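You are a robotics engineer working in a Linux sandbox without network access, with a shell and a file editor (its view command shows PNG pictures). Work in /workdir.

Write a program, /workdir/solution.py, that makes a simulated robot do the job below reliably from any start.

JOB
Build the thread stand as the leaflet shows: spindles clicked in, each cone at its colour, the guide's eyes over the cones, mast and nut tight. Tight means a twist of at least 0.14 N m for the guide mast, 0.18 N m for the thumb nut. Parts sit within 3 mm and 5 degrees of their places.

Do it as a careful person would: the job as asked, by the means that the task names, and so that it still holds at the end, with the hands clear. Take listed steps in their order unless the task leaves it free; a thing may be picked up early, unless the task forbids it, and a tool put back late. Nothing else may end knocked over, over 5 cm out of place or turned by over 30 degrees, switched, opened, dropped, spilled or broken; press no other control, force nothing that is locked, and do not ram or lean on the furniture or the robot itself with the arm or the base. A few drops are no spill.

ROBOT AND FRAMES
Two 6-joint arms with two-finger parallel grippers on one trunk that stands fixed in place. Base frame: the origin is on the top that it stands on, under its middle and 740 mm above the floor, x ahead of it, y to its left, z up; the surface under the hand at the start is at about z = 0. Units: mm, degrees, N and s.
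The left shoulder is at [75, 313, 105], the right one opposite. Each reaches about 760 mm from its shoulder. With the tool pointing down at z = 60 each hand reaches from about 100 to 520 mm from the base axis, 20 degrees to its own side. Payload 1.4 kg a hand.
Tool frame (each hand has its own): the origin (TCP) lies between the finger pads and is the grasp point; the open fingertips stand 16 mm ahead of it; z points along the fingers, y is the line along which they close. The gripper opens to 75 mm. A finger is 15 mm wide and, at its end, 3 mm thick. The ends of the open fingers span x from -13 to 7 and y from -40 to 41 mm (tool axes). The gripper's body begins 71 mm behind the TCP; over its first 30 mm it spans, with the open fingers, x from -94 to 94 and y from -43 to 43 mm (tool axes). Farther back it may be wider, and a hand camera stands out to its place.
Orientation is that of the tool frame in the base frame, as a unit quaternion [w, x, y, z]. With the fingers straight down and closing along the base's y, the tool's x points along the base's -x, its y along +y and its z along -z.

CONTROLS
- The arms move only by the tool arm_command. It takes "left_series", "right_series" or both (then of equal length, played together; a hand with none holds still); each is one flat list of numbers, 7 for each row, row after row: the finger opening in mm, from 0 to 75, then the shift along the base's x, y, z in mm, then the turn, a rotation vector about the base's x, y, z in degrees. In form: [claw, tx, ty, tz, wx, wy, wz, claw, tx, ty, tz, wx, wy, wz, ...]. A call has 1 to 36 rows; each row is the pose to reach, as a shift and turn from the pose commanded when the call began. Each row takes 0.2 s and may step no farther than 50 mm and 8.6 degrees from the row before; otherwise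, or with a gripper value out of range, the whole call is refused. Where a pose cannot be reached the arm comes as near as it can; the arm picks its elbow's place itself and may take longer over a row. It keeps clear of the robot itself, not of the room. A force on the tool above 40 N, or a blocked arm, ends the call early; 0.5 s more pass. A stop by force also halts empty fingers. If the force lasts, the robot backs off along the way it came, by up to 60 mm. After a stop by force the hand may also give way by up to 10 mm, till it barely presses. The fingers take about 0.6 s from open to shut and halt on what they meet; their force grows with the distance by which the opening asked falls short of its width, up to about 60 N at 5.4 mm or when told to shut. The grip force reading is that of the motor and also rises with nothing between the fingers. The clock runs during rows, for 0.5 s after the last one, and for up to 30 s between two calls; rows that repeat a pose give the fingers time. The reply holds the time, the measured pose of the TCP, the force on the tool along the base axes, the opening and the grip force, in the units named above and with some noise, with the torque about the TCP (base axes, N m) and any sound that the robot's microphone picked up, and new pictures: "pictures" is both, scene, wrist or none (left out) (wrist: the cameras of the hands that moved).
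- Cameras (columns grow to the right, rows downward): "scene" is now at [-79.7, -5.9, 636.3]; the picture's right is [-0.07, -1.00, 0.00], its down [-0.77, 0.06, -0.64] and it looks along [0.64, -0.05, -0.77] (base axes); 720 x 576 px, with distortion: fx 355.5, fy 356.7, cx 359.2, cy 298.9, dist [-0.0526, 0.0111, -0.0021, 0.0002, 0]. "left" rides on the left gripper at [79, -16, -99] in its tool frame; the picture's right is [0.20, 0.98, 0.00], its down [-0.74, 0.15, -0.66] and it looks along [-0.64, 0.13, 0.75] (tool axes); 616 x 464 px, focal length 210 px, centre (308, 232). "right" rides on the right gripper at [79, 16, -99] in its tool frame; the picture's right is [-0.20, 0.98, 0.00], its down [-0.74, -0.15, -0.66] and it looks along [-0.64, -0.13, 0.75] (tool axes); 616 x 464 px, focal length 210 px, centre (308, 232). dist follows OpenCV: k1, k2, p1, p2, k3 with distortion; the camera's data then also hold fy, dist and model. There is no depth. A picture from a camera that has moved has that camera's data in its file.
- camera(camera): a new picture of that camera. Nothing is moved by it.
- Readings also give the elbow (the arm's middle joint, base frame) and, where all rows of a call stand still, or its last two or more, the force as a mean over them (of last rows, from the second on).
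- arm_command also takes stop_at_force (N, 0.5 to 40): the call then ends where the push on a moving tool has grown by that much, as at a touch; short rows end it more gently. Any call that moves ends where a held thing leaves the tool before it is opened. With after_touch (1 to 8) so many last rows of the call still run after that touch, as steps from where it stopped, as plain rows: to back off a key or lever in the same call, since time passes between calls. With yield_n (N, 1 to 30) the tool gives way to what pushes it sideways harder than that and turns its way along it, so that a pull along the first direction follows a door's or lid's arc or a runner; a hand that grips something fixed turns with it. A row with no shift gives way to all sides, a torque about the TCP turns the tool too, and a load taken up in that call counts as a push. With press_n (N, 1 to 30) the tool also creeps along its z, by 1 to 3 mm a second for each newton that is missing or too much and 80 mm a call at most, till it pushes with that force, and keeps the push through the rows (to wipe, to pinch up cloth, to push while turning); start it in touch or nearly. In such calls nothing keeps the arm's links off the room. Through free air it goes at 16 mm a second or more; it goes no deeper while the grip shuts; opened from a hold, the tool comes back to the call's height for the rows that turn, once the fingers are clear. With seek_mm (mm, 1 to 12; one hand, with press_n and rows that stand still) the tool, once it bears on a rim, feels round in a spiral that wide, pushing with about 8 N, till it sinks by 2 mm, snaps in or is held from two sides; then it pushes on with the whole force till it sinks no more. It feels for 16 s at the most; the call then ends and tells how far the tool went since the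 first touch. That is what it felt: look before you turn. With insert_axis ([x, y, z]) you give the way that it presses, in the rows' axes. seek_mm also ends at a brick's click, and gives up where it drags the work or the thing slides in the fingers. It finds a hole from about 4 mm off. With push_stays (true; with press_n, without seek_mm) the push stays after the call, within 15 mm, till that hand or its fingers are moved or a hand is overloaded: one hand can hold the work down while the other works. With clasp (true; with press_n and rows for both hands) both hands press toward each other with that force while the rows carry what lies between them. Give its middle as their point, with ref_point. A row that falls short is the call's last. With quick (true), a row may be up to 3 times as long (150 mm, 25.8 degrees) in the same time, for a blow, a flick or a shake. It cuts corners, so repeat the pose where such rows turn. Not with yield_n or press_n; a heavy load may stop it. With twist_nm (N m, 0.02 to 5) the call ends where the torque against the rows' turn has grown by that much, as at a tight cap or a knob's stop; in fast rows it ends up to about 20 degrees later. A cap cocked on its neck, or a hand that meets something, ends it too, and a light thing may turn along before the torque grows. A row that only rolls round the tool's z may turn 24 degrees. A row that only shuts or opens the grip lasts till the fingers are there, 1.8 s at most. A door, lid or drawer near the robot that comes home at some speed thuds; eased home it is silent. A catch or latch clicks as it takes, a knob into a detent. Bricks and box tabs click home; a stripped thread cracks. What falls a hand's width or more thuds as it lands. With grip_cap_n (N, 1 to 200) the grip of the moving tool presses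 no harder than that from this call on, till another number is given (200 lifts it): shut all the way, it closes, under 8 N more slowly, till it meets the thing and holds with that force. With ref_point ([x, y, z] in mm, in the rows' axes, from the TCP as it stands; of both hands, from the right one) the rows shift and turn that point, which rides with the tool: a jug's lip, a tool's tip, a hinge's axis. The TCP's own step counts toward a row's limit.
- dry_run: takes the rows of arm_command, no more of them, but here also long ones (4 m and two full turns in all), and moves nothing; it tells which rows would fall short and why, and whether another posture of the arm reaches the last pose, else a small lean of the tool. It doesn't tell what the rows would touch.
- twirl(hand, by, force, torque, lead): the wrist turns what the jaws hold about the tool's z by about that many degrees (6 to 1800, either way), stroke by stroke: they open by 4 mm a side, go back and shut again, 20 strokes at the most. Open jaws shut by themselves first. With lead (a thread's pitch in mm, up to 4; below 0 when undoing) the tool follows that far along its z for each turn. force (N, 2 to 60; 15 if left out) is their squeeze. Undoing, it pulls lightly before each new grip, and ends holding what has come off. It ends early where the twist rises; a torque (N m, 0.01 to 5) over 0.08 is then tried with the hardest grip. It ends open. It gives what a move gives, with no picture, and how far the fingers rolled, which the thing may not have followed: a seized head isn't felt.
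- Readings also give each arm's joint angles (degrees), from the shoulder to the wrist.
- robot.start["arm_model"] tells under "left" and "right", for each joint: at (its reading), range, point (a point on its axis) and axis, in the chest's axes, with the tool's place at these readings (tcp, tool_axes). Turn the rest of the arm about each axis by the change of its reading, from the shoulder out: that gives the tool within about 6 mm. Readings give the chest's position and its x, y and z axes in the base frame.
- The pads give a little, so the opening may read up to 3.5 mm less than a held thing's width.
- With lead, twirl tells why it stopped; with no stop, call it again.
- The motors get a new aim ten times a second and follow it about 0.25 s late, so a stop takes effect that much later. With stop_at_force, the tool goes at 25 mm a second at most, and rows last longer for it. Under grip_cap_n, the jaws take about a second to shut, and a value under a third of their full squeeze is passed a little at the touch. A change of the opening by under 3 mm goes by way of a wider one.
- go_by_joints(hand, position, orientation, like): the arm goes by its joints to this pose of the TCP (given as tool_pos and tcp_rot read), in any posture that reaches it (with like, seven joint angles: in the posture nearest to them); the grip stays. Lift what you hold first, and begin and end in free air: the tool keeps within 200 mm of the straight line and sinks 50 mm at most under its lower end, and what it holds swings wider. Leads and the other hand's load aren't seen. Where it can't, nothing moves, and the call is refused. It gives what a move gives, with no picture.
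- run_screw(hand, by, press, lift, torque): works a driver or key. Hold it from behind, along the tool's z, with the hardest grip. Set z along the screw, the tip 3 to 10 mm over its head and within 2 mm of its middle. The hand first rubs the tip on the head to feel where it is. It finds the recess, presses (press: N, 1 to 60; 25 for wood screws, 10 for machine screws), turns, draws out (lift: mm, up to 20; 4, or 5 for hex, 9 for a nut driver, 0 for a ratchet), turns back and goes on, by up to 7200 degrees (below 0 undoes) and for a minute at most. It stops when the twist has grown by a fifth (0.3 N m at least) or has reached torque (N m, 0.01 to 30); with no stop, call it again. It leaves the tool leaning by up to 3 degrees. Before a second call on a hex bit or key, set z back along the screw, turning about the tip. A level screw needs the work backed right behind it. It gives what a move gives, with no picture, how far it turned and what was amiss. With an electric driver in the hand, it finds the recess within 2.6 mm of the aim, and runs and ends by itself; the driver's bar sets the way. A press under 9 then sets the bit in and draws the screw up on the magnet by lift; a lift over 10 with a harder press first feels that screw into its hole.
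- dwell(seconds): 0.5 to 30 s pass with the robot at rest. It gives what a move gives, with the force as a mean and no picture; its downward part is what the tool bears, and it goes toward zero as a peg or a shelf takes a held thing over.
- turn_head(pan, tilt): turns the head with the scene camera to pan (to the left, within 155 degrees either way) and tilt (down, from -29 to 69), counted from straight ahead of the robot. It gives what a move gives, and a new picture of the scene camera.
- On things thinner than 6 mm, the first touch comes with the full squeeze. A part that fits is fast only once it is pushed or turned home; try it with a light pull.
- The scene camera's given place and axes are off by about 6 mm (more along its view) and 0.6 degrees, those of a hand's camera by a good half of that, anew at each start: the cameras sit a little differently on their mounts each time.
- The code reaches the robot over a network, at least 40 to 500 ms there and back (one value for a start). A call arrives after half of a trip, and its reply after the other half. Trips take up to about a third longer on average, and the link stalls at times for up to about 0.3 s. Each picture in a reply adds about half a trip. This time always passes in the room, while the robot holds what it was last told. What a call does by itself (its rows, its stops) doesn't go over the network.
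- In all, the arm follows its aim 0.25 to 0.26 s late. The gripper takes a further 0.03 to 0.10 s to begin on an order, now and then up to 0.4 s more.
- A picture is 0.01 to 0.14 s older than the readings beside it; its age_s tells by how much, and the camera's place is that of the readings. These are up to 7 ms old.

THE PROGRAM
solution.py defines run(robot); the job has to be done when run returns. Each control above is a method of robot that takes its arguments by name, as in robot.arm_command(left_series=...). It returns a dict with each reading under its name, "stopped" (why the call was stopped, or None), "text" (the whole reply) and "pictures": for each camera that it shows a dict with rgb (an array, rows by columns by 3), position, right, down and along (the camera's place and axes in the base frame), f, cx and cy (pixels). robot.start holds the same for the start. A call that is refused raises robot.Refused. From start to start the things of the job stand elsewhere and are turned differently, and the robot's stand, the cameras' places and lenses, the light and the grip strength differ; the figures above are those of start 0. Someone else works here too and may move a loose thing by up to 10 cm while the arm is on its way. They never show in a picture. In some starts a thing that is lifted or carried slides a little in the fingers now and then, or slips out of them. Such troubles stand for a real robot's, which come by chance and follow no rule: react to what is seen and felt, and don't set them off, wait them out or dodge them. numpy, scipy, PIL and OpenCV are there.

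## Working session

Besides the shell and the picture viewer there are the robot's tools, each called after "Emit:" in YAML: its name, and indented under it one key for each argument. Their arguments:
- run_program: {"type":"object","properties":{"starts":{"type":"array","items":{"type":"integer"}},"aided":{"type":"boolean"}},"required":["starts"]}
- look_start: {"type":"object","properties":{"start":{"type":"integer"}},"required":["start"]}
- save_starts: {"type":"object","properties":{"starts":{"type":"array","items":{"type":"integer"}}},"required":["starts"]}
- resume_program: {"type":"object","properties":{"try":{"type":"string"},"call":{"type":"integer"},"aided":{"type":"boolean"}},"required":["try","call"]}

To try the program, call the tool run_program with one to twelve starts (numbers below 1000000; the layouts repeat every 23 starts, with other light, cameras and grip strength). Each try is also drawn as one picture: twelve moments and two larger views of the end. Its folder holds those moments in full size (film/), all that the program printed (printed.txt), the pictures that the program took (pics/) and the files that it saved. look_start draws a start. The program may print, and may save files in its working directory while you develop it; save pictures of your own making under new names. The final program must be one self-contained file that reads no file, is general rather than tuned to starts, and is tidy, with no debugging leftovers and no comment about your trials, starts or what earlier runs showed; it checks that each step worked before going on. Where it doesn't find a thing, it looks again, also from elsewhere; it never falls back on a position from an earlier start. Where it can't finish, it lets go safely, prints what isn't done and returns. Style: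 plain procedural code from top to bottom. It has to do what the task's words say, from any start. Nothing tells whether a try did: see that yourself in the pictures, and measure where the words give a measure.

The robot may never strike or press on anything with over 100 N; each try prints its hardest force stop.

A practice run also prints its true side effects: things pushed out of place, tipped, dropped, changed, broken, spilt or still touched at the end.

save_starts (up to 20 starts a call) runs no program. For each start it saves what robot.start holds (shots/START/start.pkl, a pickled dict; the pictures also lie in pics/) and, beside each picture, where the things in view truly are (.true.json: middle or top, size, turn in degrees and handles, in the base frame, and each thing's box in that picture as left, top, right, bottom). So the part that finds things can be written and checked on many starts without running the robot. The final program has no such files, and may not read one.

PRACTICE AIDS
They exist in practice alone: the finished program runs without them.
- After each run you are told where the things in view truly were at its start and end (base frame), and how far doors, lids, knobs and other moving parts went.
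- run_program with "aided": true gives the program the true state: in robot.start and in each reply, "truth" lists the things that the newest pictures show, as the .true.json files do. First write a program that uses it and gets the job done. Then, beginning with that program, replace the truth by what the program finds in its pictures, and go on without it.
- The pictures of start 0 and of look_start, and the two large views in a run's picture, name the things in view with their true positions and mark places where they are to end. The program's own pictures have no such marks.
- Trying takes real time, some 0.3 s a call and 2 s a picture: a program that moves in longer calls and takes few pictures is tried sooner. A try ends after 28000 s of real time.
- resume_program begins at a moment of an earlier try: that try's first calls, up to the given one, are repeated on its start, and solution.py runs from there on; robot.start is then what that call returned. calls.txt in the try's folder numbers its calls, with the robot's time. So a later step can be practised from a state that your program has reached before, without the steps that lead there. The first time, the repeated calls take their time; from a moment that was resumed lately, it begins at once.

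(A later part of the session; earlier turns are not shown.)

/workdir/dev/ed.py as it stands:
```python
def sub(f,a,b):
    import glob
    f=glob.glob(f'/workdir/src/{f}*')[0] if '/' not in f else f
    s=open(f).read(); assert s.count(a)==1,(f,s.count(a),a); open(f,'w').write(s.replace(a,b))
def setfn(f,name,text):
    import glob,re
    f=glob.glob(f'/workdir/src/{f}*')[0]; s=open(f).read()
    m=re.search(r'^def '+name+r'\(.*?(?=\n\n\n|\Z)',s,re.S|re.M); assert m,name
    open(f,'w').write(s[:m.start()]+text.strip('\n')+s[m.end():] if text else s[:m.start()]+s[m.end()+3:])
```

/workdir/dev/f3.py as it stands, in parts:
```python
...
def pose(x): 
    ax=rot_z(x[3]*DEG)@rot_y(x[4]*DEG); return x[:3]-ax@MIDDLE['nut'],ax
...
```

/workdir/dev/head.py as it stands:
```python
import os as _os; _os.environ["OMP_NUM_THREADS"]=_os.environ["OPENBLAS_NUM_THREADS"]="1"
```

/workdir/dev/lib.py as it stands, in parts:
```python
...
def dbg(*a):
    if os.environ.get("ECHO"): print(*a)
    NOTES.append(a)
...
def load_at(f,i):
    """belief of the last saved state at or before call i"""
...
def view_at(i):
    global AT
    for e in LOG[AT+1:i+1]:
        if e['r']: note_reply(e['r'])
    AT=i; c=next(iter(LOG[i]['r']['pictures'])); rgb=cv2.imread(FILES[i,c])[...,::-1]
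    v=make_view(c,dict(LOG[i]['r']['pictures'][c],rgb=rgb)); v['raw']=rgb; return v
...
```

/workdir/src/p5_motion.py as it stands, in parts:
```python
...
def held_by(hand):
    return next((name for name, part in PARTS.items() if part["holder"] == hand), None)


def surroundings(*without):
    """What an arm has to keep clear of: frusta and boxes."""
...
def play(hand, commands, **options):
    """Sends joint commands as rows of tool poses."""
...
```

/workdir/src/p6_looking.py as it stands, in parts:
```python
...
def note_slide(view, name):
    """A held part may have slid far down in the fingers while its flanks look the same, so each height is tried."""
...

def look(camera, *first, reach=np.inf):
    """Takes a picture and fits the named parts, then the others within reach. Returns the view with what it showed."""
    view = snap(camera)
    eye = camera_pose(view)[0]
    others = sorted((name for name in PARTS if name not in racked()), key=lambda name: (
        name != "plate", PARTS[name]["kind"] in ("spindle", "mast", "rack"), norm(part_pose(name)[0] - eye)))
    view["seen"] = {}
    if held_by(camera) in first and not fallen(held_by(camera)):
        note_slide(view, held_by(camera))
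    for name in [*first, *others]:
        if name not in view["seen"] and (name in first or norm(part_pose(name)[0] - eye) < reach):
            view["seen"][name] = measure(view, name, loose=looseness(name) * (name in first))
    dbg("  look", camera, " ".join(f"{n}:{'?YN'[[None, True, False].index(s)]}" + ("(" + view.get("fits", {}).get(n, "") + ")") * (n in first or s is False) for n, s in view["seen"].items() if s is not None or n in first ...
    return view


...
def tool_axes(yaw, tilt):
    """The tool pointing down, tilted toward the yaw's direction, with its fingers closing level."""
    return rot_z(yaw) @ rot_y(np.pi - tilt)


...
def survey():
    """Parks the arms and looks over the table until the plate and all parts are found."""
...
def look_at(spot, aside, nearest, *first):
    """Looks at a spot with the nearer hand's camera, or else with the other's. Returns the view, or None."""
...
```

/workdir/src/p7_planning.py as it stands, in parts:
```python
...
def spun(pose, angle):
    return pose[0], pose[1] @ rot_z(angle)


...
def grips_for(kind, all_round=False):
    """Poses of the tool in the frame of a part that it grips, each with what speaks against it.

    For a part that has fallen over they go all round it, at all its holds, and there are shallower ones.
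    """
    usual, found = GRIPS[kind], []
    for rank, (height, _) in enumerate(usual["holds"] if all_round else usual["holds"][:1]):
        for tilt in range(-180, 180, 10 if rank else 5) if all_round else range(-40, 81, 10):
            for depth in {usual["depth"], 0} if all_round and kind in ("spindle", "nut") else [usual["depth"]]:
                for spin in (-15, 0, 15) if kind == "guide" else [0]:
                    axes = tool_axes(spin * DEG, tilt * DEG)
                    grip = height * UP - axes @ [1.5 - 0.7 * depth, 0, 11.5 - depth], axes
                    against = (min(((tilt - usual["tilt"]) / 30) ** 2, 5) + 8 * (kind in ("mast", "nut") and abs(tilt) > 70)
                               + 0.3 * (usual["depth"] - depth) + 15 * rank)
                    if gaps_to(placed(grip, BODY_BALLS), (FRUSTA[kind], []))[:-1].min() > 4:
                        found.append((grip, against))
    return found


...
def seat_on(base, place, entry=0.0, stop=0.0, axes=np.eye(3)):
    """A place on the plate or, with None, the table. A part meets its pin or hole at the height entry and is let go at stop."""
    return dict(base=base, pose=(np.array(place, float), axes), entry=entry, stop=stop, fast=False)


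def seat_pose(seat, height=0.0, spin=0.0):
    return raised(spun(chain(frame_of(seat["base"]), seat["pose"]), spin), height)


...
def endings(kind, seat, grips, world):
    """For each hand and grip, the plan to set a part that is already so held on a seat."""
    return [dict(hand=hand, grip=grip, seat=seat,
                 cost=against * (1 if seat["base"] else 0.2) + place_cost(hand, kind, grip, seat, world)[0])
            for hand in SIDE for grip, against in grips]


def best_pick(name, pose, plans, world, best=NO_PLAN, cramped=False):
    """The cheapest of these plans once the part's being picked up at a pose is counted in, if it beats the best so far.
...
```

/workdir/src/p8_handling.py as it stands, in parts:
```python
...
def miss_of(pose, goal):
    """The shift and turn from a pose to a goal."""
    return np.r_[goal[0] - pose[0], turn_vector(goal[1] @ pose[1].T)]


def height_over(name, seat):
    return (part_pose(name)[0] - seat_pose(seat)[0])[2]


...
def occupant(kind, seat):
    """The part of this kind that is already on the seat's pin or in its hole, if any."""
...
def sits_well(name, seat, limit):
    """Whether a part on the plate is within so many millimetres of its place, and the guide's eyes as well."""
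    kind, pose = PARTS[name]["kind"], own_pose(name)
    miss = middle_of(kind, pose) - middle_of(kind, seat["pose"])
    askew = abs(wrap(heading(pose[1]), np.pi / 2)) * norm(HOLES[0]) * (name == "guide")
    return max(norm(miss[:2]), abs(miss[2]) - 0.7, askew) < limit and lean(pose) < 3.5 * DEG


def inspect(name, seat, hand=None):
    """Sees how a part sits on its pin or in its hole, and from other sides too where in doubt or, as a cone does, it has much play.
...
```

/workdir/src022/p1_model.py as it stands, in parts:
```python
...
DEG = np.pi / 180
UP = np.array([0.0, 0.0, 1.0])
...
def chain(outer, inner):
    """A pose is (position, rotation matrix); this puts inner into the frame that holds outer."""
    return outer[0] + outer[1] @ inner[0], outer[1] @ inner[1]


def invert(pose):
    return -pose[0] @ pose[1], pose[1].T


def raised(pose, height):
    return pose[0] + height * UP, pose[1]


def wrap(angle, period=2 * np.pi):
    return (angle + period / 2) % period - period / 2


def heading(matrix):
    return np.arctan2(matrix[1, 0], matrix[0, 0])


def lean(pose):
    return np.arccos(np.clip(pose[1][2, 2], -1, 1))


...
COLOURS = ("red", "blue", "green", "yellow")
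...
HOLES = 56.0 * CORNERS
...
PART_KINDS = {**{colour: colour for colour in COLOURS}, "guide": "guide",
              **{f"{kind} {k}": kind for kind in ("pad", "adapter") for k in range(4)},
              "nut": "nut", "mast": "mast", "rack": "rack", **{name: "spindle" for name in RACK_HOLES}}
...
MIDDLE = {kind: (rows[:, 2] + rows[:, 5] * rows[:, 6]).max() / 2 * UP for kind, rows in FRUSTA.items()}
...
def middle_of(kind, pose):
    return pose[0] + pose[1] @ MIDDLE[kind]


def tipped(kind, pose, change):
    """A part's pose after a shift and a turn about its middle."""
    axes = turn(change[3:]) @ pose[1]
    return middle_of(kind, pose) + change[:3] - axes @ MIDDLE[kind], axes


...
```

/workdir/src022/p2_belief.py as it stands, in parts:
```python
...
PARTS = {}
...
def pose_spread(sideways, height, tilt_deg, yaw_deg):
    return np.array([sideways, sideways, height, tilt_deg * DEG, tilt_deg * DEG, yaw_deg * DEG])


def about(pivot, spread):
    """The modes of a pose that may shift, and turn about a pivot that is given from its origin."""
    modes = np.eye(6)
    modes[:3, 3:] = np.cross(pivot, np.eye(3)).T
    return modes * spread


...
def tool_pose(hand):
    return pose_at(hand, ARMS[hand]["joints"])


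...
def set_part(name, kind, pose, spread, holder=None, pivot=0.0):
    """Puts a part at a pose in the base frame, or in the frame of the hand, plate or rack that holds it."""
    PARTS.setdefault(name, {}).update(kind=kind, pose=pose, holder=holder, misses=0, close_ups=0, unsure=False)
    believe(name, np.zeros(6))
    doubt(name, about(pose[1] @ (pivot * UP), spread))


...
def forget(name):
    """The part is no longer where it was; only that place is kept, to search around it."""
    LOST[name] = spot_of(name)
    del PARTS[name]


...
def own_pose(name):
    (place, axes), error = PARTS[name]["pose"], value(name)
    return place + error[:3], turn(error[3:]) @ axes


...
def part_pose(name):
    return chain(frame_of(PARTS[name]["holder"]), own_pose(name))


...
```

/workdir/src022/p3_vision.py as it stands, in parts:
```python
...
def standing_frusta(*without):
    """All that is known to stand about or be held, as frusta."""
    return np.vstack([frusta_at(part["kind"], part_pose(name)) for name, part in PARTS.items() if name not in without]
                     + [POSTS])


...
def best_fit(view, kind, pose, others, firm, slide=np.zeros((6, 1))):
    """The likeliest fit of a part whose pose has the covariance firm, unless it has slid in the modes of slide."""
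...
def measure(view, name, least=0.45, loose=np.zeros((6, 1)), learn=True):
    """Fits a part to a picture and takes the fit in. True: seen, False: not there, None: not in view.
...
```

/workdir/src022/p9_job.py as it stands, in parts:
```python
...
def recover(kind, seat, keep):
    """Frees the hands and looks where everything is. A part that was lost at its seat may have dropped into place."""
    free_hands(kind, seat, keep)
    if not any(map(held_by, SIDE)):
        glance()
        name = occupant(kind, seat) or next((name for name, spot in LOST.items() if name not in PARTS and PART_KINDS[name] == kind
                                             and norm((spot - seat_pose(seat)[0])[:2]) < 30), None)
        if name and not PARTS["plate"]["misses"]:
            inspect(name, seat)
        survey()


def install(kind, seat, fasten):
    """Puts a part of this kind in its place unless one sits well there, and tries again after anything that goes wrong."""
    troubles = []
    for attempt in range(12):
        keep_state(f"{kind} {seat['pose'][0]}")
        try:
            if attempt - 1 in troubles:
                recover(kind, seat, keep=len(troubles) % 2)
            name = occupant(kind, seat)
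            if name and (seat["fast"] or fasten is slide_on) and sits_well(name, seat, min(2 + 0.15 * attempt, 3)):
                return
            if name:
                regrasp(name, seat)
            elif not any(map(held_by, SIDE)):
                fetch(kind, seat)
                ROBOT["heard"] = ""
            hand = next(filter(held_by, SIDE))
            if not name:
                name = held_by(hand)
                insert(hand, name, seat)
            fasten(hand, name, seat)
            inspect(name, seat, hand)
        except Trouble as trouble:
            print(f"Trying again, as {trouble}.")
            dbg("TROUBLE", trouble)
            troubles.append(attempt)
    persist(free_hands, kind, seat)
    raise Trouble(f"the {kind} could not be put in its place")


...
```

```bash
cd /workdir/dev; export OMP_NUM_THREADS=1; cat > e6.py <<'EOF'
from ed import *
sub('p6','''def look(camera, *first''','''def note_swing(view, name):
    """A nut on its side rests in two ways that look much alike, so once it is held, each tilt between the fingers is tried."""
    part, tool, others = PARTS[name], tool_pose(PARTS[name]["holder"]), standing_frusta(name)
    poses = [tipped(part["kind"], part_pose(name), np.r_[0, 0, 0, swing * DEG * tool[1][:, 1]]) for swing in (0, -12, 12, -28, 28)]
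    roots = [about(pose[1] @ MIDDLE[part["kind"]], pose_spread(2.5, 2.5, 3, 3)) for pose in poses]
    fits = [best_fit(view, part["kind"], pose, others, root @ root.T) or dict(merit=0) for pose, root in zip(poses, roots)]
    best = max(fits, key=lambda fit: fit["merit"])
    if best["merit"] > max(fits[0]["merit"] + 0.15, 1.1):
        dbg("  SWING", name, [round(fit["merit"], 2) for fit in fits])
        set_part(name, part["kind"], chain(invert(tool), best["pose"]), pose_spread(1, 1, 2, 2), part["holder"])


def look(camera, *first''')
sub('p6','''        note_slide(view, held_by(camera))
''','''        note_slide(view, held_by(camera))
    if held_by(camera) == "nut":
        note_swing(view, "nut")
''')
sub('p7','''8 * (kind in ("mast", "nut") and abs(tilt) > 70)
                               + 0.3''','''0.4 * np.clip(abs(tilt) - 55, 0, 20) * (kind in ("mast", "nut"))
                               + 0.3''')
setfn('p8','inspect','''def inspect(name, seat, hand=None, height=0.0):
    """Sees how a part sits at about a height on its pin or in its hole, from more sides where in doubt or where it has much play.

    Each view votes on whether it is there at all, and so does a hand that has just let go of it.
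    """
    kind, votes = PART_KINDS[name], int(hand is not None)
    spread = (pose_spread(3, 3, 12, 12) if height else pose_spread(0.2, 2, 0.4, 0) if kind in ("mast", "spindle", "nut") else
              pose_spread(2 if kind in COLOURS else 0.6, 3, 1, 3))
    set_part(name, kind, raised(spun(seat["pose"], heading(own_pose(name)[1]) if name in PARTS else 0), height), spread, "plate")
    for aside in (0, 40, -40):
        view = (look(hand, "plate", name, reach=220) if hand and not aside else
                look_at(middle_of(kind, seat_pose(seat, height)), aside, 70, "plate", name))
        seen = view and (view["seen"][name] or measure(view, name, 0.6, about(0 * UP, pose_spread(1, seat["entry"] / 3, 4, 12))))
        votes += {True: 1, None: 0, False: -1}[seen]
        dbg("PLACED", name, votes, own_pose(name)[0] - seat["pose"][0], lean(own_pose(name)) / DEG, wrap(heading(own_pose(name)[1]), np.pi / 2) / DEG)
        if votes > 1 and sits_well(name, seat, 1.8) and kind not in COLOURS:
            return
    if votes < 1 and not seat["fast"]:
        forget(name)
''')
sub('p9','''may have dropped into place."""''','''may have dropped into place or hang on the pin's tip."""''')
sub('p9','''            inspect(name, seat)
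        survey()''','''            inspect(name, seat)
            if name not in PARTS and kind not in ("mast", "spindle"):
                inspect(name, seat, height=seat["entry"] - 5)
        survey()''')
sub('p9','''            if not name:
                name = held_by(hand)''','''            if not name or (fasten is slide_on and height_over(name, seat) > seat["entry"] - 12):
                name = held_by(hand)''')
EOF
python3 e6.py; printf '\n\n\n' >> ../src/p8_handling.py; tail -c 100 ../src/p8_handling.py | od -c | tail -3; cat > w5.py <<'EOF'
import os; os.environ['ECHO']='1'
import lib
from lib import *
for f,name,seat,I in (('22:145','pad 0',seat_on('plate',HOLES[0],95,32),[367,370,373]),('22:143','adapter 0',seat_on('plate',HOLES[1]+10*UP,85,22),[503,506,509]),('22:145','adapter 0',seat_on('plate',HOLES[0]+10*UP,85,22),[476,479,482]),('22:145','pad 0',seat_on('plate',HOLES[0],95,32),[476,479,482])):
    load_at(f,I[0]); forget(name); it=iter(I); TABLE_ENDS.update(left=700,right=-700)
    def la(spot,aside,nearest,*first):
        i=next(it); c=next(iter(lib.LOG[i]['r']['pictures'])); lib.snap=lambda c: view_at(i); return look(c,*first,reach=290)
    lib.look_at=la
    inspect(name,seat,height=seat['entry']-5)
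    if name in PARTS:
        kind,world=PART_KINDS[name],surroundings(name); plan=best_pick(name, part_pose(name), endings(kind, dict(seat, entry=0), grips_for(kind), world), world); print(occupant(kind,seat),plan['cost'],plan.get('hand'))
for f,i,hand,tilt in (('22:139',935,'right',65),('22:143',1926,'right',65),('22:152',929,'right',70),('22:146',1083,'right',70),('21:134',630,'right',60),('21:133',637,'left',50)):
    load_at(f,i); axes=tool_axes(0,tilt*DEG); set_part('nut','nut',invert((18*UP-axes@[0.1,0,9.5],axes)),pose_spread(1,1,1,1),hand)
    lib.snap=lambda c: view_at(i); a=own_pose('nut'); look(hand,'nut',reach=0); print(f,miss_of(a,own_pose('nut'))/np.r_[1,1,1,DEG,DEG,DEG])
EOF
python3 w5.py | cut -c1-170
```

```text
0000120           f   o   r   g   e   t   (   n   a   m   e   )  \n  \n
0000140  \n  \n  \n  \n
0000144
  look left plate:Y(0.99/0.92/0.4/0.5) pad 0:Y(0.97/0.72/1.0/2.1) mast:Y
PLACED pad 0 1 [ 0.89 -0.4  87.03] 21.920725920601274 2.024813710003955
  look left plate:?() pad 0:Y(0.93/0.73/1.0/0.6) mast:Y spindle 3:Y
PLACED pad 0 2 [ 0.74  0.04 87.37] 21.769968330938035 3.513655462457139
  look left plate:Y(0.95/0.77/0.5/0.2) pad 0:Y(0.96/0.71/0.9/2.4) pad 1:Y spindle 3:Y mast:Y
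PLACED pad 0 3 [ 0.43 -0.06 87.7 ] 22.157951608497985 -1.483330637331725
pad 0 4.12194982804463 left
  look right plate:Y(1.00/0.97/0.3/0.4) adapter 0:Y(0.95/0.72/1.0/2.0) pad 2:Y mast:Y spindle 1:Y
PLACED adapter 0 1 [-0.3   0.41 77.27] 21.15201128059562 1.9034009888599066
  look right plate:Y(0.96/0.79/0.4/0.2) adapter 0:Y(0.86/0.65/1.0/1.1) pad 2:Y pad 3:Y spindle 1:Y spindle 3:Y mast:Y
PLACED adapter 0 2 [-0.23  0.3  77.38] 20.526075393299475 2.4329696568664136
  look right plate:Y(1.00/0.95/0.2/0.5) adapter 0:Y(0.97/0.65/1.0/0.5) adapter 3:Y pad 2:Y pad 1:Y mast:Y spindle 1:Y spindle 0:Y
PLACED adapter 0 3 [-0.21  0.33 77.37] 20.518463014308363 2.5325910160456298
adapter 0 6.096539444926695 right
  look left plate:Y(0.93/0.71/0.7/0.3) adapter 0:N(0.36/0.08/1.0/2.6) pad 1:Y spindle 3:Y mast:Y spindle 0:Y
PLACED adapter 0 -1 [ 0.  0. 80.] 0.0 0.0
  look left plate:Y(0.91/0.84/0.3/0.5) adapter 0:N(0.30/0.14/1.0/2.5) mast:Y spindle 3:Y rack:Y
PLACED adapter 0 -2 [ 0.  0. 80.] 0.0 0.0
  look left plate:Y(0.95/0.77/0.5/0.3) adapter 0:N(0.13/0.03/0.9/2.8) pad 1:Y spindle 3:Y mast:Y
PLACED adapter 0 -3 [ 0.  0. 80.] 0.0 0.0
  look left plate:Y(0.93/0.71/0.7/0.3) pad 0:N(0.38/0.08/1.0/2.3) pad 1:Y spindle 3:Y mast:Y spindle 0:Y
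PLACED pad 0 -1 [ 0.  0. 90.] 0.0 0.0
  look left plate:Y(0.90/0.84/0.2/0.4) pad 0:N(0.29/0.16/1.0/1.4) mast:Y spindle 3:Y rack:Y
PLACED pad 0 -2 [ 0.  0. 90.] 0.0 0.0
  look left plate:Y(0.95/0.75/0.5/0.3) pad 0:N(0.33/0.08/1.0/2.1) pad 1:Y spindle 3:Y mast:Y
PLACED pad 0 -3 [ 0.  0. 90.] 0.0 0.0
  SWING nut [np.float64(1.34), np.float64(1.04), np.float64(1.25), np.float64(1.61), np.float64(0.88)]
  look right nut:Y(0.91/0.72/0.6/0.3)
22:139 [ -4.62  -0.67   6.24   0.86 -25.5   -1.02]
  SWING nut [np.float64(1.4), np.float64(1.07), np.float64(1.26), np.float64(1.56), np.float64(0.88)]
  look right nut:Y(0.90/0.68/0.6/0.8)
22:143 [ -6.64  -0.48   5.99   0.79 -24.56  -0.97]
  SWING nut [np.float64(1.3), np.float64(1.33), np.float64(1.05), np.float64(1.58), np.float64(0.8)]
  look right nut:Y(0.94/0.67/0.6/0.4)
22:152 [ -4.15  -0.84   7.92   0.7  -27.17  -1.  ]
  look right nut:Y(0.83/0.32/0.6/0.4)
22:146 [ 0.43 -0.06 -0.45  0.    0.36 -0.01]
  look right nut:Y(0.89/0.74/0.7/0.9)
21:134 [-0.49 -0.08  0.7  -0.1   0.38  0.18]
  look left nut:N(0.66/0.26/0.7/1.1)
21:133 [0. 0. 0. 0. 0. 0.]
```

```bash
cd /workdir; ls; wc -l src/*; cat dev/build.sh; ls dev
```

```text
__pycache__
dev
pics
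runs
shots
solution.py
src
src017
src018
src020
src021
src022
start0
v
   261 src/p1_model.py
   207 src/p2_belief.py
   389 src/p3_vision.py
   287 src/p4_search.py
   297 src/p5_motion.py
   193 src/p6_looking.py
   210 src/p7_planning.py
   418 src/p8_handling.py
   172 src/p9_job.py
  2434 total
#!/bin/bash
# build.sh [extra files...] : development build with the logging wrapper
cd /workdir; cat dev/head.py src/p*.py "$@" dev/wrap.py > solution.py; python3 -m py_compile solution.py && wc -l solution.py
OUT0.pkl
V0.pkl
an.py
an2.py
at.py
base0.py
build.sh
cal0.py
cal1.py
cal2.py
col.py
cones.py
cones2.py
crop.py
drop.py
e1.py
e2.py
e3.py
e4.py
e5.py
e6.py
e_dry.py
ed.py
ex
f1.py
f2.py
f3.py
f4.py
f5.py
f6.py
fg.py
fr.py
g1.py
head.py
held.py
hs.py
hs1b.py
hs2.py
hs3.py
hs4.py
hs_18_104.pkl
hs_18_108.pkl
hs_18_112.pkl
hs_18_47.pkl
hs_18_53.pkl
hs_18_73.pkl
hs_18_79.pkl
hs_18_83.pkl
hs_18_85.pkl
ins.py
ins2.py
ins3.py
kp.py
lay.pkl
lg.sh
lib.py
ls_pics.py
mk1.txt
mk2.txt
mkex.py
nu.py
o1.txt
o2.txt
q.py
q2.py
resid.py
resid.sh
resid2.py
rp.py
show.py
smoke.py
sn.py
snap_17_47.pkl
snap_17_48.pkl
snap_17_49.pkl
snap_17_52.pkl
snap_17_54.pkl
snap_17_55.pkl
snap_17_58.pkl
snap_17_59.pkl
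snap_17_63.pkl
snap_17_65.pkl
snaps.py
t1.py
t10.py
t11.py
t2.py
t3.py
t4.py
t5.py
t6.py
t7.py
t8.py
t9.py
tm.py
tum0.py
w1.py
w2.py
w3.py
w4.py
w5.py
wrap.py
x1.py
x2.py
x3.py
x4.py
```

```bash
cd /workdir; cat src/p1*; cat src/p2*
```

```text
"""Builds the thread stand: mast, spindles, felt pads, adapters, cones, guide and thumb nut.

Every part is a known solid whose outline is fitted in the pictures. One Kalman filter holds the
places of the parts together with the errors of the arms and cameras, so each look also calibrates.
Lengths are in mm and angles in radians unless a name says otherwise.
"""
import itertools

import cv2
import numpy as np
from scipy.spatial.transform import Rotation

# ------------------------------------------------------------------ geometry

DEG = np.pi / 180
UP = np.array([0.0, 0.0, 1.0])
norm = np.linalg.norm


def rot_x(angle):
    c, s = np.cos(angle), np.sin(angle)
    return np.array([[1, 0, 0], [0, c, -s], [0, s, c]])


def rot_y(angle):
    c, s = np.cos(angle), np.sin(angle)
    return np.array([[c, 0, s], [0, 1, 0], [-s, 0, c]])


def rot_z(angle):
    c, s = np.cos(angle), np.sin(angle)
    return np.array([[c, -s, 0], [s, c, 0], [0, 0, 1]])


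def turn(vector):
    return cv2.Rodrigues(np.array(vector, float))[0]


def turn_vector(matrix):
    return Rotation.from_matrix(matrix).as_rotvec()


def chain(outer, inner):
    """A pose is (position, rotation matrix); this puts inner into the frame that holds outer."""
    return outer[0] + outer[1] @ inner[0], outer[1] @ inner[1]


def invert(pose):
    return -pose[0] @ pose[1], pose[1].T


def raised(pose, height):
    return pose[0] + height * UP, pose[1]


def wrap(angle, period=2 * np.pi):
    return (angle + period / 2) % period - period / 2


def heading(matrix):
    return np.arctan2(matrix[1, 0], matrix[0, 0])


def lean(pose):
    return np.arccos(np.clip(pose[1][2, 2], -1, 1))


def ramp(value, low, high):
    return np.clip((value - low) / (high - low), 0, 1)


# ------------------------------------------------------------------ the arms

SIDE = {"left": 1.0, "right": -1.0}
OTHER = {"left": "right", "right": "left"}
SHOULDER = {hand: np.array([60.0, 300 * side, 105.0]) for hand, side in SIDE.items()}
UPPER_ARM = np.array([0.0, 0.0, 264.0])
FOREARM = np.array([-60.0, 0.0, 245.0])
WRIST = np.array([0.0, 0.0, 74.0])
TOOL = np.array([43.9, 0.0, 166.3])
JOINT_LOW = np.array([-145, -85, 26, -88, -88, -118]) * DEG
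JOINT_HIGH = np.array([145, 115, 172, 88, 88, 118]) * DEG
CAMERA_AXES = Rotation.from_matrix([[0.2030, -0.7386, -0.6428], [0.9792, 0.1531, 0.1333],
                                    [0.0, -0.6565, 0.7543]]).as_matrix()
MOUNT = {hand: (np.array([78.5, -16.1 * side, -99.5]),
                np.diag([1, side, 1]) @ CAMERA_AXES @ np.diag([side, 1, 1])) for hand, side in SIDE.items()}


def links(hand, joints):
    """The poses of upper arm, forearm, wrist and tool."""
    swing = rot_z(joints[0])
    upper = SHOULDER[hand] + 20 * swing[:, 0], swing @ rot_y(joints[1])
    fore = chain(upper, (UPPER_ARM, rot_y(joints[2])))
    wrist = chain(fore, (FOREARM, rot_y(joints[3])))
    palm = chain(wrist, (WRIST, rot_x(joints[4]) @ rot_z(joints[5])))
    return upper, fore, wrist, (palm[0] + palm[1] @ TOOL, palm[1])


def forward(hand, joints):
    return links(hand, joints)[3]


def inverse(hand, pose):
    """The joint angles for a tool pose; beyond the reach they lie outside the joints' ranges."""
    palm = pose[0] - pose[1] @ TOOL - SHOULDER[hand]
    swing = np.arctan2(palm[1], palm[0])
    axes = rot_z(-swing) @ pose[1]
    pitch = np.arctan2(axes[0, 2], axes[2, 2]) % (2 * np.pi)
    out = np.hypot(palm[0], palm[1]) - 20 - WRIST[2] * np.sin(pitch)
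    high = palm[2] - WRIST[2] * np.cos(pitch)
    first, second = UPPER_ARM[2], np.hypot(FOREARM[0], FOREARM[2])
    bend = np.arccos(min(max((out ** 2 + high ** 2 - first ** 2 - second ** 2) / (2 * first * second), -1), 1))
    shoulder = np.arctan2(out, high) - np.arctan2(second * np.sin(bend), first + second * np.cos(bend))
    elbow = bend + np.arctan2(-FOREARM[0], FOREARM[2])
    return np.array([swing, shoulder, elbow, pitch - shoulder - elbow,
                     -np.arcsin(min(max(axes[1, 2], -1), 1)), np.arctan2(axes[1, 0], axes[1, 1])])


def joint_margin(joints):
    return min((joints - JOINT_LOW).min(), (JOINT_HIGH - joints).min())


def weight_torques(joints):
    """Roughly what the arm's own weight puts on each joint, in N m."""
    pitch = joints[1] + joints[2] + joints[3]
    wrist = 1.9 * np.sin(pitch)
    elbow = wrist + 5.2 * np.sin(joints[1] + joints[2] - 14 * DEG)
    aside = np.sin(joints[4]) * np.cos(pitch)
    return np.array([0, elbow + 8.4 * np.sin(joints[1]), elbow, wrist, 0.2 * aside + 0.2 * np.tanh(4 * aside), 0])


def balls_along(start, end, radius, spacing):
    count = int(norm(np.subtract(end, start)) / spacing) + 2
    return np.c_[np.linspace(start, end, count), np.full(count, radius)]


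FINGER_BALLS = np.vstack([balls_along((back + r, r, z), (6.5 - r, r, z), r, 1.5 * r) for z, back, r in (
    (14, -5, 2), (10, -9, 2.2), (5, -14, 2.8), (-1, -20, 3.5), (-9, -28, 5), (-19, -40, 7), (-32, -60, 9),
    (-52, -95, 13))] + [balls_along((-84, 29, -60), (-22, 29, -60), 12, 16)])
BODY_BALLS = np.vstack([balls_along((x, -38, -80), (x, 38, -80), 11, 13) for x in (-10, -28, -46, -65, -84)]
                       + [balls_along((x, -30, -65), (x, 30, -65), 8, 12) for x in (-20, -42, -64, -86)]
                       + [balls_along((-48, 0, -105), (-44, 0, -170), 36, 25),
                          balls_along((-15, -4, -116), (75, -15, -108), 5, 9), [[85, -17, -106, 17]]])


def hand_balls(hand, gap):
    """Balls (x, y, z, radius) in the tool's frame: those of the gripper's body and camera, and those of its fingers."""
    finger = FINGER_BALLS + [0, gap / 2, 0, 0]
    return BODY_BALLS * [1, SIDE[hand], 1, 1], np.vstack([finger, finger * [1, -1, 1, 1]])


def placed(pose, balls):
    return np.c_[balls[:, :3] @ pose[1].T + pose[0], balls[:, 3]]


LINK_BALLS = (np.vstack([balls_along((0, 0, 30), (0, 0, 200), 38, 35), [[0, 0, 225, 50], [0, 0, 264, 52]]]),
              np.vstack([balls_along((-60, 0, 40), FOREARM, 38, 35), [[-25, 0, 20, 48]]]),
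              np.array([[0, 0, 0, 45], [0, 0, 45, 40], [-62, 0, 74, 42], [-50, 0, 35, 35]], float))


# ------------------------------------------------------------------ the parts

COLOURS = ("red", "blue", "green", "yellow")
CORNERS = np.array([[1, 1, 0], [1, -1, 0], [-1, -1, 0], [-1, 1, 0]], float)
PLATE_TOP = 17.0
PLATE_HALF = 104.8
HOLES = 56.0 * CORNERS
DOTS = 89.3 * CORNERS
RACK_TOP = 20.0
RACK_HALF = np.array([88.0, 22.0, RACK_TOP / 2])
RACK_HOLES = {f"spindle {k}": np.array([44.0 * k - 66, 0, 0]) for k in range(4)}
PIN = 11.0
PART_KINDS = {**{colour: colour for colour in COLOURS}, "guide": "guide",
              **{f"{kind} {k}": kind for kind in ("pad", "adapter") for k in range(4)},
              "nut": "nut", "mast": "mast", "rack": "rack", **{name: "spindle" for name in RACK_HOLES}}


def solid(colour, profile, rounding=0.0, creases=(), at=(0, 0, 0), axes=np.eye(3)):
    """A turned body. Its profile of (radius, height) runs out along the bottom, up, and in along the top.

    A body without a colour takes up room, but is not looked for in the pictures.
    """
    return dict(colour=colour, profile=np.array(profile, float), rounding=rounding, creases=creases,
                pose=(np.array(at, float), axes))


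def drum(radius, bottom, top):
    return [(0, bottom), (radius, bottom), (radius, top), (0, top)]


def washer(inner, outer, top):
    return [(inner, 0), (outer, 0), (outer, top), (inner, top), (inner, 0)]


def cone_shape(colour):
    return [solid("grey", [(0, 0), (27.45, 0), (27.05, 8), (0, 8)], 0.8),
            solid(colour, [(0, 8), (27.05, 8), (20.3, 95), (0, 95)], 1),
            solid("grey", [(0, 95), (13, 95), (11.9, 105), (8.75, 105), (8.75, 95)], 0.6, creases=(3,))]


SHAPES = {
    "plate": [solid(None, drum(4, 0, 13))] + [solid(None, drum(11, -PLATE_TOP, -2), at=at) for at in HOLES],
    "rack": [solid(None, drum(18, -RACK_TOP, -2), at=at) for at in RACK_HOLES.values()],
    "mast": [solid("steel", [(0, 0), (17, 0), (10, 14), (7, 14), (7, 145), (14, 145), (14, 165), (2.5, 165),
                             (2.5, 191), (0, 191)], 0.8)],
    "spindle": [solid("steel", [(0, 0), (3, 0), (4.8, 2.5), (4.8, PIN), (6, PIN), (6, 103.5), (4, 106), (0, 106)], 0.5)],
    "pad": [solid("dark", washer(6.3, 28, 10), 0.8, creases=(3,))],
    "adapter": [solid("dark", [(6.3, 0), (17.4, 0), (17.4, 8.5), (12.9, 34), (6.3, 34), (6.3, 0)], 1, creases=(4,))],
    "guide": [solid("dark", washer(3.1, 15.8, 16), 0.8, creases=(3,))]
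             + [solid("light", washer(3.1, 7.9, 4), 1, at=at) for at in HOLES]
             + [solid(None, drum(2, 15, 70), at=2 * UP, axes=rot_z(angle * DEG) @ rot_y(90 * DEG))
                for angle in (45, 135, 225, 315)],
    "nut": [solid("brass", [(0, 0), (8.8, 0), (8.8, 12), (15.1, 12), (15.1, 24), (0, 24)], 1.7)],
    **{colour: cone_shape(colour) for colour in COLOURS},
}
RESTING_LEANS_DEG = {"rack": [0], "mast": [0, 91], "spindle": [90], "pad": [0], "adapter": [0, 99, 180], "guide": [0, 180],
                     "nut": [0, 62, 90, 180], **{colour: [0, 94.5] for colour in COLOURS}}


def frusta_of(shape):
    """Rows of (foot x y z, axis x y z, length, foot radius, top radius) that fill a shape."""
    rows = []
    for body in shape:
        place, axes = body["pose"]
        for (r0, z0), (r1, z1) in zip(body["profile"], body["profile"][1:]):
            if z1 > z0:
                rows.append([*(place + z0 * axes[:, 2]), *axes[:, 2], z1 - z0, r0, r1])
    return np.array(rows)


FRUSTA = {kind: frusta_of(shape) for kind, shape in SHAPES.items()}
MIDDLE = {kind: (rows[:, 2] + rows[:, 5] * rows[:, 6]).max() / 2 * UP for kind, rows in FRUSTA.items()}


def frusta_at(kind, pose):
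    rows = FRUSTA[kind]
    return np.c_[rows[:, :3] @ pose[1].T + pose[0], rows[:, 3:6] @ pose[1].T, rows[:, 6:]]


def middle_of(kind, pose):
    return pose[0] + pose[1] @ MIDDLE[kind]


def tipped(kind, pose, change):
    """A part's pose after a shift and a turn about its middle."""
    axes = turn(change[3:]) @ pose[1]
    return middle_of(kind, pose) + change[:3] - axes @ MIDDLE[kind], axes


def end_for_end(kind, pose):
    return tipped(kind, pose, np.r_[0, 0, 0, np.pi * pose[1][:, 0]])


def standing_on(kind, spot, axes):
    """The pose of a part so turned that has its middle over a spot and its lowest point at the spot's height."""
    rows = frusta_at(kind, (np.zeros(3), axes))
    slant = norm(rows[:, 3:5], axis=1)
    lowest = (rows[:, 2] + np.minimum(-rows[:, 7] * slant, rows[:, 5] * rows[:, 6] - rows[:, 8] * slant)).min()
    return spot - np.r_[(axes @ MIDDLE[kind])[:2], lowest], axes


# ------------------------------------------------------------------ what is believed

BELIEF = {"mean": np.zeros(0), "cov": np.zeros((0, 0)), "slots": {}}
PARTS = {}
LOST = {}
ARMS = {}
ARM_SPREAD = np.r_[np.array([1.0, 1.2, 1.5, 2.5, 3.0, 2.0]) * DEG,        # zero error of each joint
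                   np.array([0, 0.04, 0.04, 0.20, 0.6, 0]) * DEG,         # its give for each N m
                   np.array([0.06, 0.03, 0.02, 0.04, 0.06, 0.06]) * DEG,  # its play
                   2, 2, 6, np.full(3, 0.35 * DEG),                       # the camera's seat
                   3, 3, 3, np.array([1.2, 1.2, 0.1]) * DEG]              # the arm's footing
ARM_MEAN = np.r_[np.zeros(6), np.array([0, 0.06, 0.02, 0.35, 1.2, 0]) * DEG,
                 np.array([-0.13, -0.04, 0, -0.03, -0.06, -0.09]) * DEG, np.zeros(12)]
POSTURE_SPREAD = np.array([0.08, 0.1, 0.1, 0.2, 0.2, 0.15]) * DEG


def believe(name, spread, mean=0.0):
    """Starts the unknowns of this name afresh, independent of all others."""
    if name not in BELIEF["slots"]:
        BELIEF["slots"][name] = len(BELIEF["mean"]) + np.arange(len(spread))
        BELIEF["mean"] = np.pad(BELIEF["mean"], (0, len(spread)))
        BELIEF["cov"] = np.pad(BELIEF["cov"], (0, len(spread)))
    slot = BELIEF["slots"][name]
    BELIEF["mean"][slot] = mean
    BELIEF["cov"][slot] = BELIEF["cov"][:, slot] = 0
    BELIEF["cov"][slot, slot] = np.square(spread)


def doubt(name, modes, keep=1.0):
    """Widens the belief in some unknowns; each column of modes is one way in which they may have changed."""
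    slot = BELIEF["slots"][name]
    BELIEF["mean"][slot] *= keep
    BELIEF["cov"][slot] *= keep
    BELIEF["cov"][:, slot] *= keep
    BELIEF["cov"][np.ix_(slot, slot)] += modes @ modes.T


def value(name):
    return BELIEF["mean"][BELIEF["slots"][name]]


def pose_spread(sideways, height, tilt_deg, yaw_deg):
    return np.array([sideways, sideways, height, tilt_deg * DEG, tilt_deg * DEG, yaw_deg * DEG])


def about(pivot, spread):
    """The modes of a pose that may shift, and turn about a pivot that is given from its origin."""
    modes = np.eye(6)
    modes[:3, 3:] = np.cross(pivot, np.eye(3)).T
    return modes * spread


def start_belief():
    BELIEF.update(mean=np.zeros(0), cov=np.zeros((0, 0)), slots={})
    PARTS.clear()
    LOST.clear()
    believe("scene", np.r_[3.5, 3.5, 9, np.full(3, 0.45 * DEG)])
    for hand in SIDE:
        believe(hand, ARM_SPREAD, ARM_MEAN)
        believe(hand + " posture", POSTURE_SPREAD)
        ARMS[hand] = dict(joints=None, slack=np.zeros(6), gap=75.0)


def note_joints(hand, joints):
    """Takes in a new reading: the play shifts sides, and what held for the last posture fades."""
    arm = ARMS[hand]
    if arm["joints"] is not None:
        change = joints - arm["joints"]
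        arm["slack"] = np.clip(arm["slack"] + change / (0.2 * DEG), -1, 1)
        keep = np.exp(-norm(change) / (40 * DEG) - 0.05 * min(norm(change) / DEG, 1))
        doubt(hand + " posture", np.diag(POSTURE_SPREAD) * np.sqrt(1 - keep ** 2), keep)
    arm["joints"] = joints


def note_reply(reply):
    for hand, side in SIDE.items():
        if hand + "_tool_pos" in reply:
            read = np.delete(reply[hand + "_joint angles"], 2) - [0, 0, 0, 0, 90, 0]
            by_joints = forward(hand, read * [-side, 1, 1, 1, -side, -side] * DEG)[1]
            axes = Rotation.from_quat(np.roll(reply[hand + "_tcp_rot"], -1)).as_matrix()
            axes = turn(0.3 * turn_vector(by_joints @ axes.T)) @ axes
            note_joints(hand, inverse(hand, (np.array(reply[hand + "_tool_pos"], float), axes)))
            ARMS[hand].update(gap=reply[hand + "_finger_gap"], force=np.array(reply[hand + "_wrist_force"]),
                              torque=np.array(reply[hand + "_wrist_torque"]))


def joint_error(hand, joints):
    """How far the links truly stand from what the motors read."""
    errors = value(hand)
    return (errors[:6] + errors[6:12] * weight_torques(joints) + errors[12:18] * ARMS[hand]["slack"]
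            + value(hand + " posture"))


def footing(hand):
    error = value(hand)[24:]
    axes = turn(error[3:])
    return SHOULDER[hand] + error[:3] - axes @ SHOULDER[hand], axes


def pose_at(hand, joints):
    """Where the tool truly is when the motors read these angles."""
    return chain(footing(hand), forward(hand, joints + joint_error(hand, joints)))


def joints_for(hand, pose):
    """What the motors read when the tool truly is at this pose."""
    joints = inverse(hand, chain(invert(footing(hand)), pose))
    return joints - joint_error(hand, joints - joint_error(hand, joints))


def tool_pose(hand):
    return pose_at(hand, ARMS[hand]["joints"])


def arm_balls(hand, joints, gap):
    """Balls that fill the upper arm, forearm, wrist, gripper and fingers: five arrays in the base frame."""
    foot = footing(hand)
    poses = [chain(foot, pose) for pose in links(hand, joints + joint_error(hand, joints))]
    return [placed(pose, balls) for pose, balls in zip(poses + poses[3:], LINK_BALLS + hand_balls(hand, gap))]


def camera_seat(hand):
    error = value(hand)[18:24]
    return chain(MOUNT[hand], (error[:3], turn(error[3:])))


def camera_pose(view):
    name = view["camera"]
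    if name == "scene":
        return chain(view["given"], (value(name)[:3], turn(value(name)[3:])))
    return chain(pose_at(name, view["joints"]), camera_seat(name))


def set_part(name, kind, pose, spread, holder=None, pivot=0.0):
    """Puts a part at a pose in the base frame, or in the frame of the hand, plate or rack that holds it."""
    PARTS.setdefault(name, {}).update(kind=kind, pose=pose, holder=holder, misses=0, close_ups=0, unsure=False)
    believe(name, np.zeros(6))
    doubt(name, about(pose[1] @ (pivot * UP), spread))


def spot_of(name):
    """The point of the table under a part's middle."""
    return middle_of(PARTS[name]["kind"], part_pose(name)) * [1, 1, 0]


def forget(name):
    """The part is no longer where it was; only that place is kept, to search around it."""
    LOST[name] = spot_of(name)
    del PARTS[name]


def racked():
    """The spindles that have not left the rack."""
    return [name for name in RACK_HOLES if (PARTS[name]["holder"] == "rack" if name in PARTS else name not in LOST)]


def own_pose(name):
    (place, axes), error = PARTS[name]["pose"], value(name)
    return place + error[:3], turn(error[3:]) @ axes


def frame_of(holder):
    if holder is None:
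        return np.zeros(3), np.eye(3)
    return tool_pose(holder) if holder in SIDE else part_pose(holder)


def part_pose(name):
    return chain(frame_of(PARTS[name]["holder"]), own_pose(name))


def sensitivity(pose_of, names):
    """How a pose (shift, turn) depends on the unknowns of these parts, arms and cameras."""
    base = pose_of()
    rows = np.zeros((6, len(BELIEF["mean"])))
    names = [name for name in names if name]
    for name in set(names + [hand + " posture" for hand in names if hand in SIDE]):
        for index in BELIEF["slots"][name]:
            BELIEF["mean"][index] += 1e-4
            place, axes = pose_of()
            BELIEF["mean"][index] -= 1e-4
            change = axes @ base[1].T
            rows[:, index] = np.r_[place - base[0], change[2, 1], change[0, 2], change[1, 0]] / 1e-4
    return rows


def hand_over(name, holder):
    """From now on the part rides with this hand or the plate or, with None, stays where it is."""
    def pose_of():
        return chain(invert(frame_of(holder)), part_pose(name))
    slot = BELIEF["slots"][name]
    mapping = np.eye(len(BELIEF["mean"]))
    mapping[slot] = sensitivity(pose_of, [name, holder, PARTS[name]["holder"]])
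    PARTS[name].update(pose=pose_of(), holder=holder, close_ups=0)
    BELIEF["mean"][slot] = 0
    BELIEF["cov"] = mapping @ BELIEF["cov"] @ mapping.T


def fuse(rows, information, pull):
    """The Kalman step for a measurement of rows @ unknowns, given in information form."""
    cross = BELIEF["cov"] @ rows.T
    gain = cross @ np.linalg.inv(np.eye(len(rows)) + information @ rows @ cross)
    BELIEF["mean"] += gain @ pull
    cov = BELIEF["cov"] - gain @ information @ cross.T
    BELIEF["cov"] = (cov + cov.T) / 2
```

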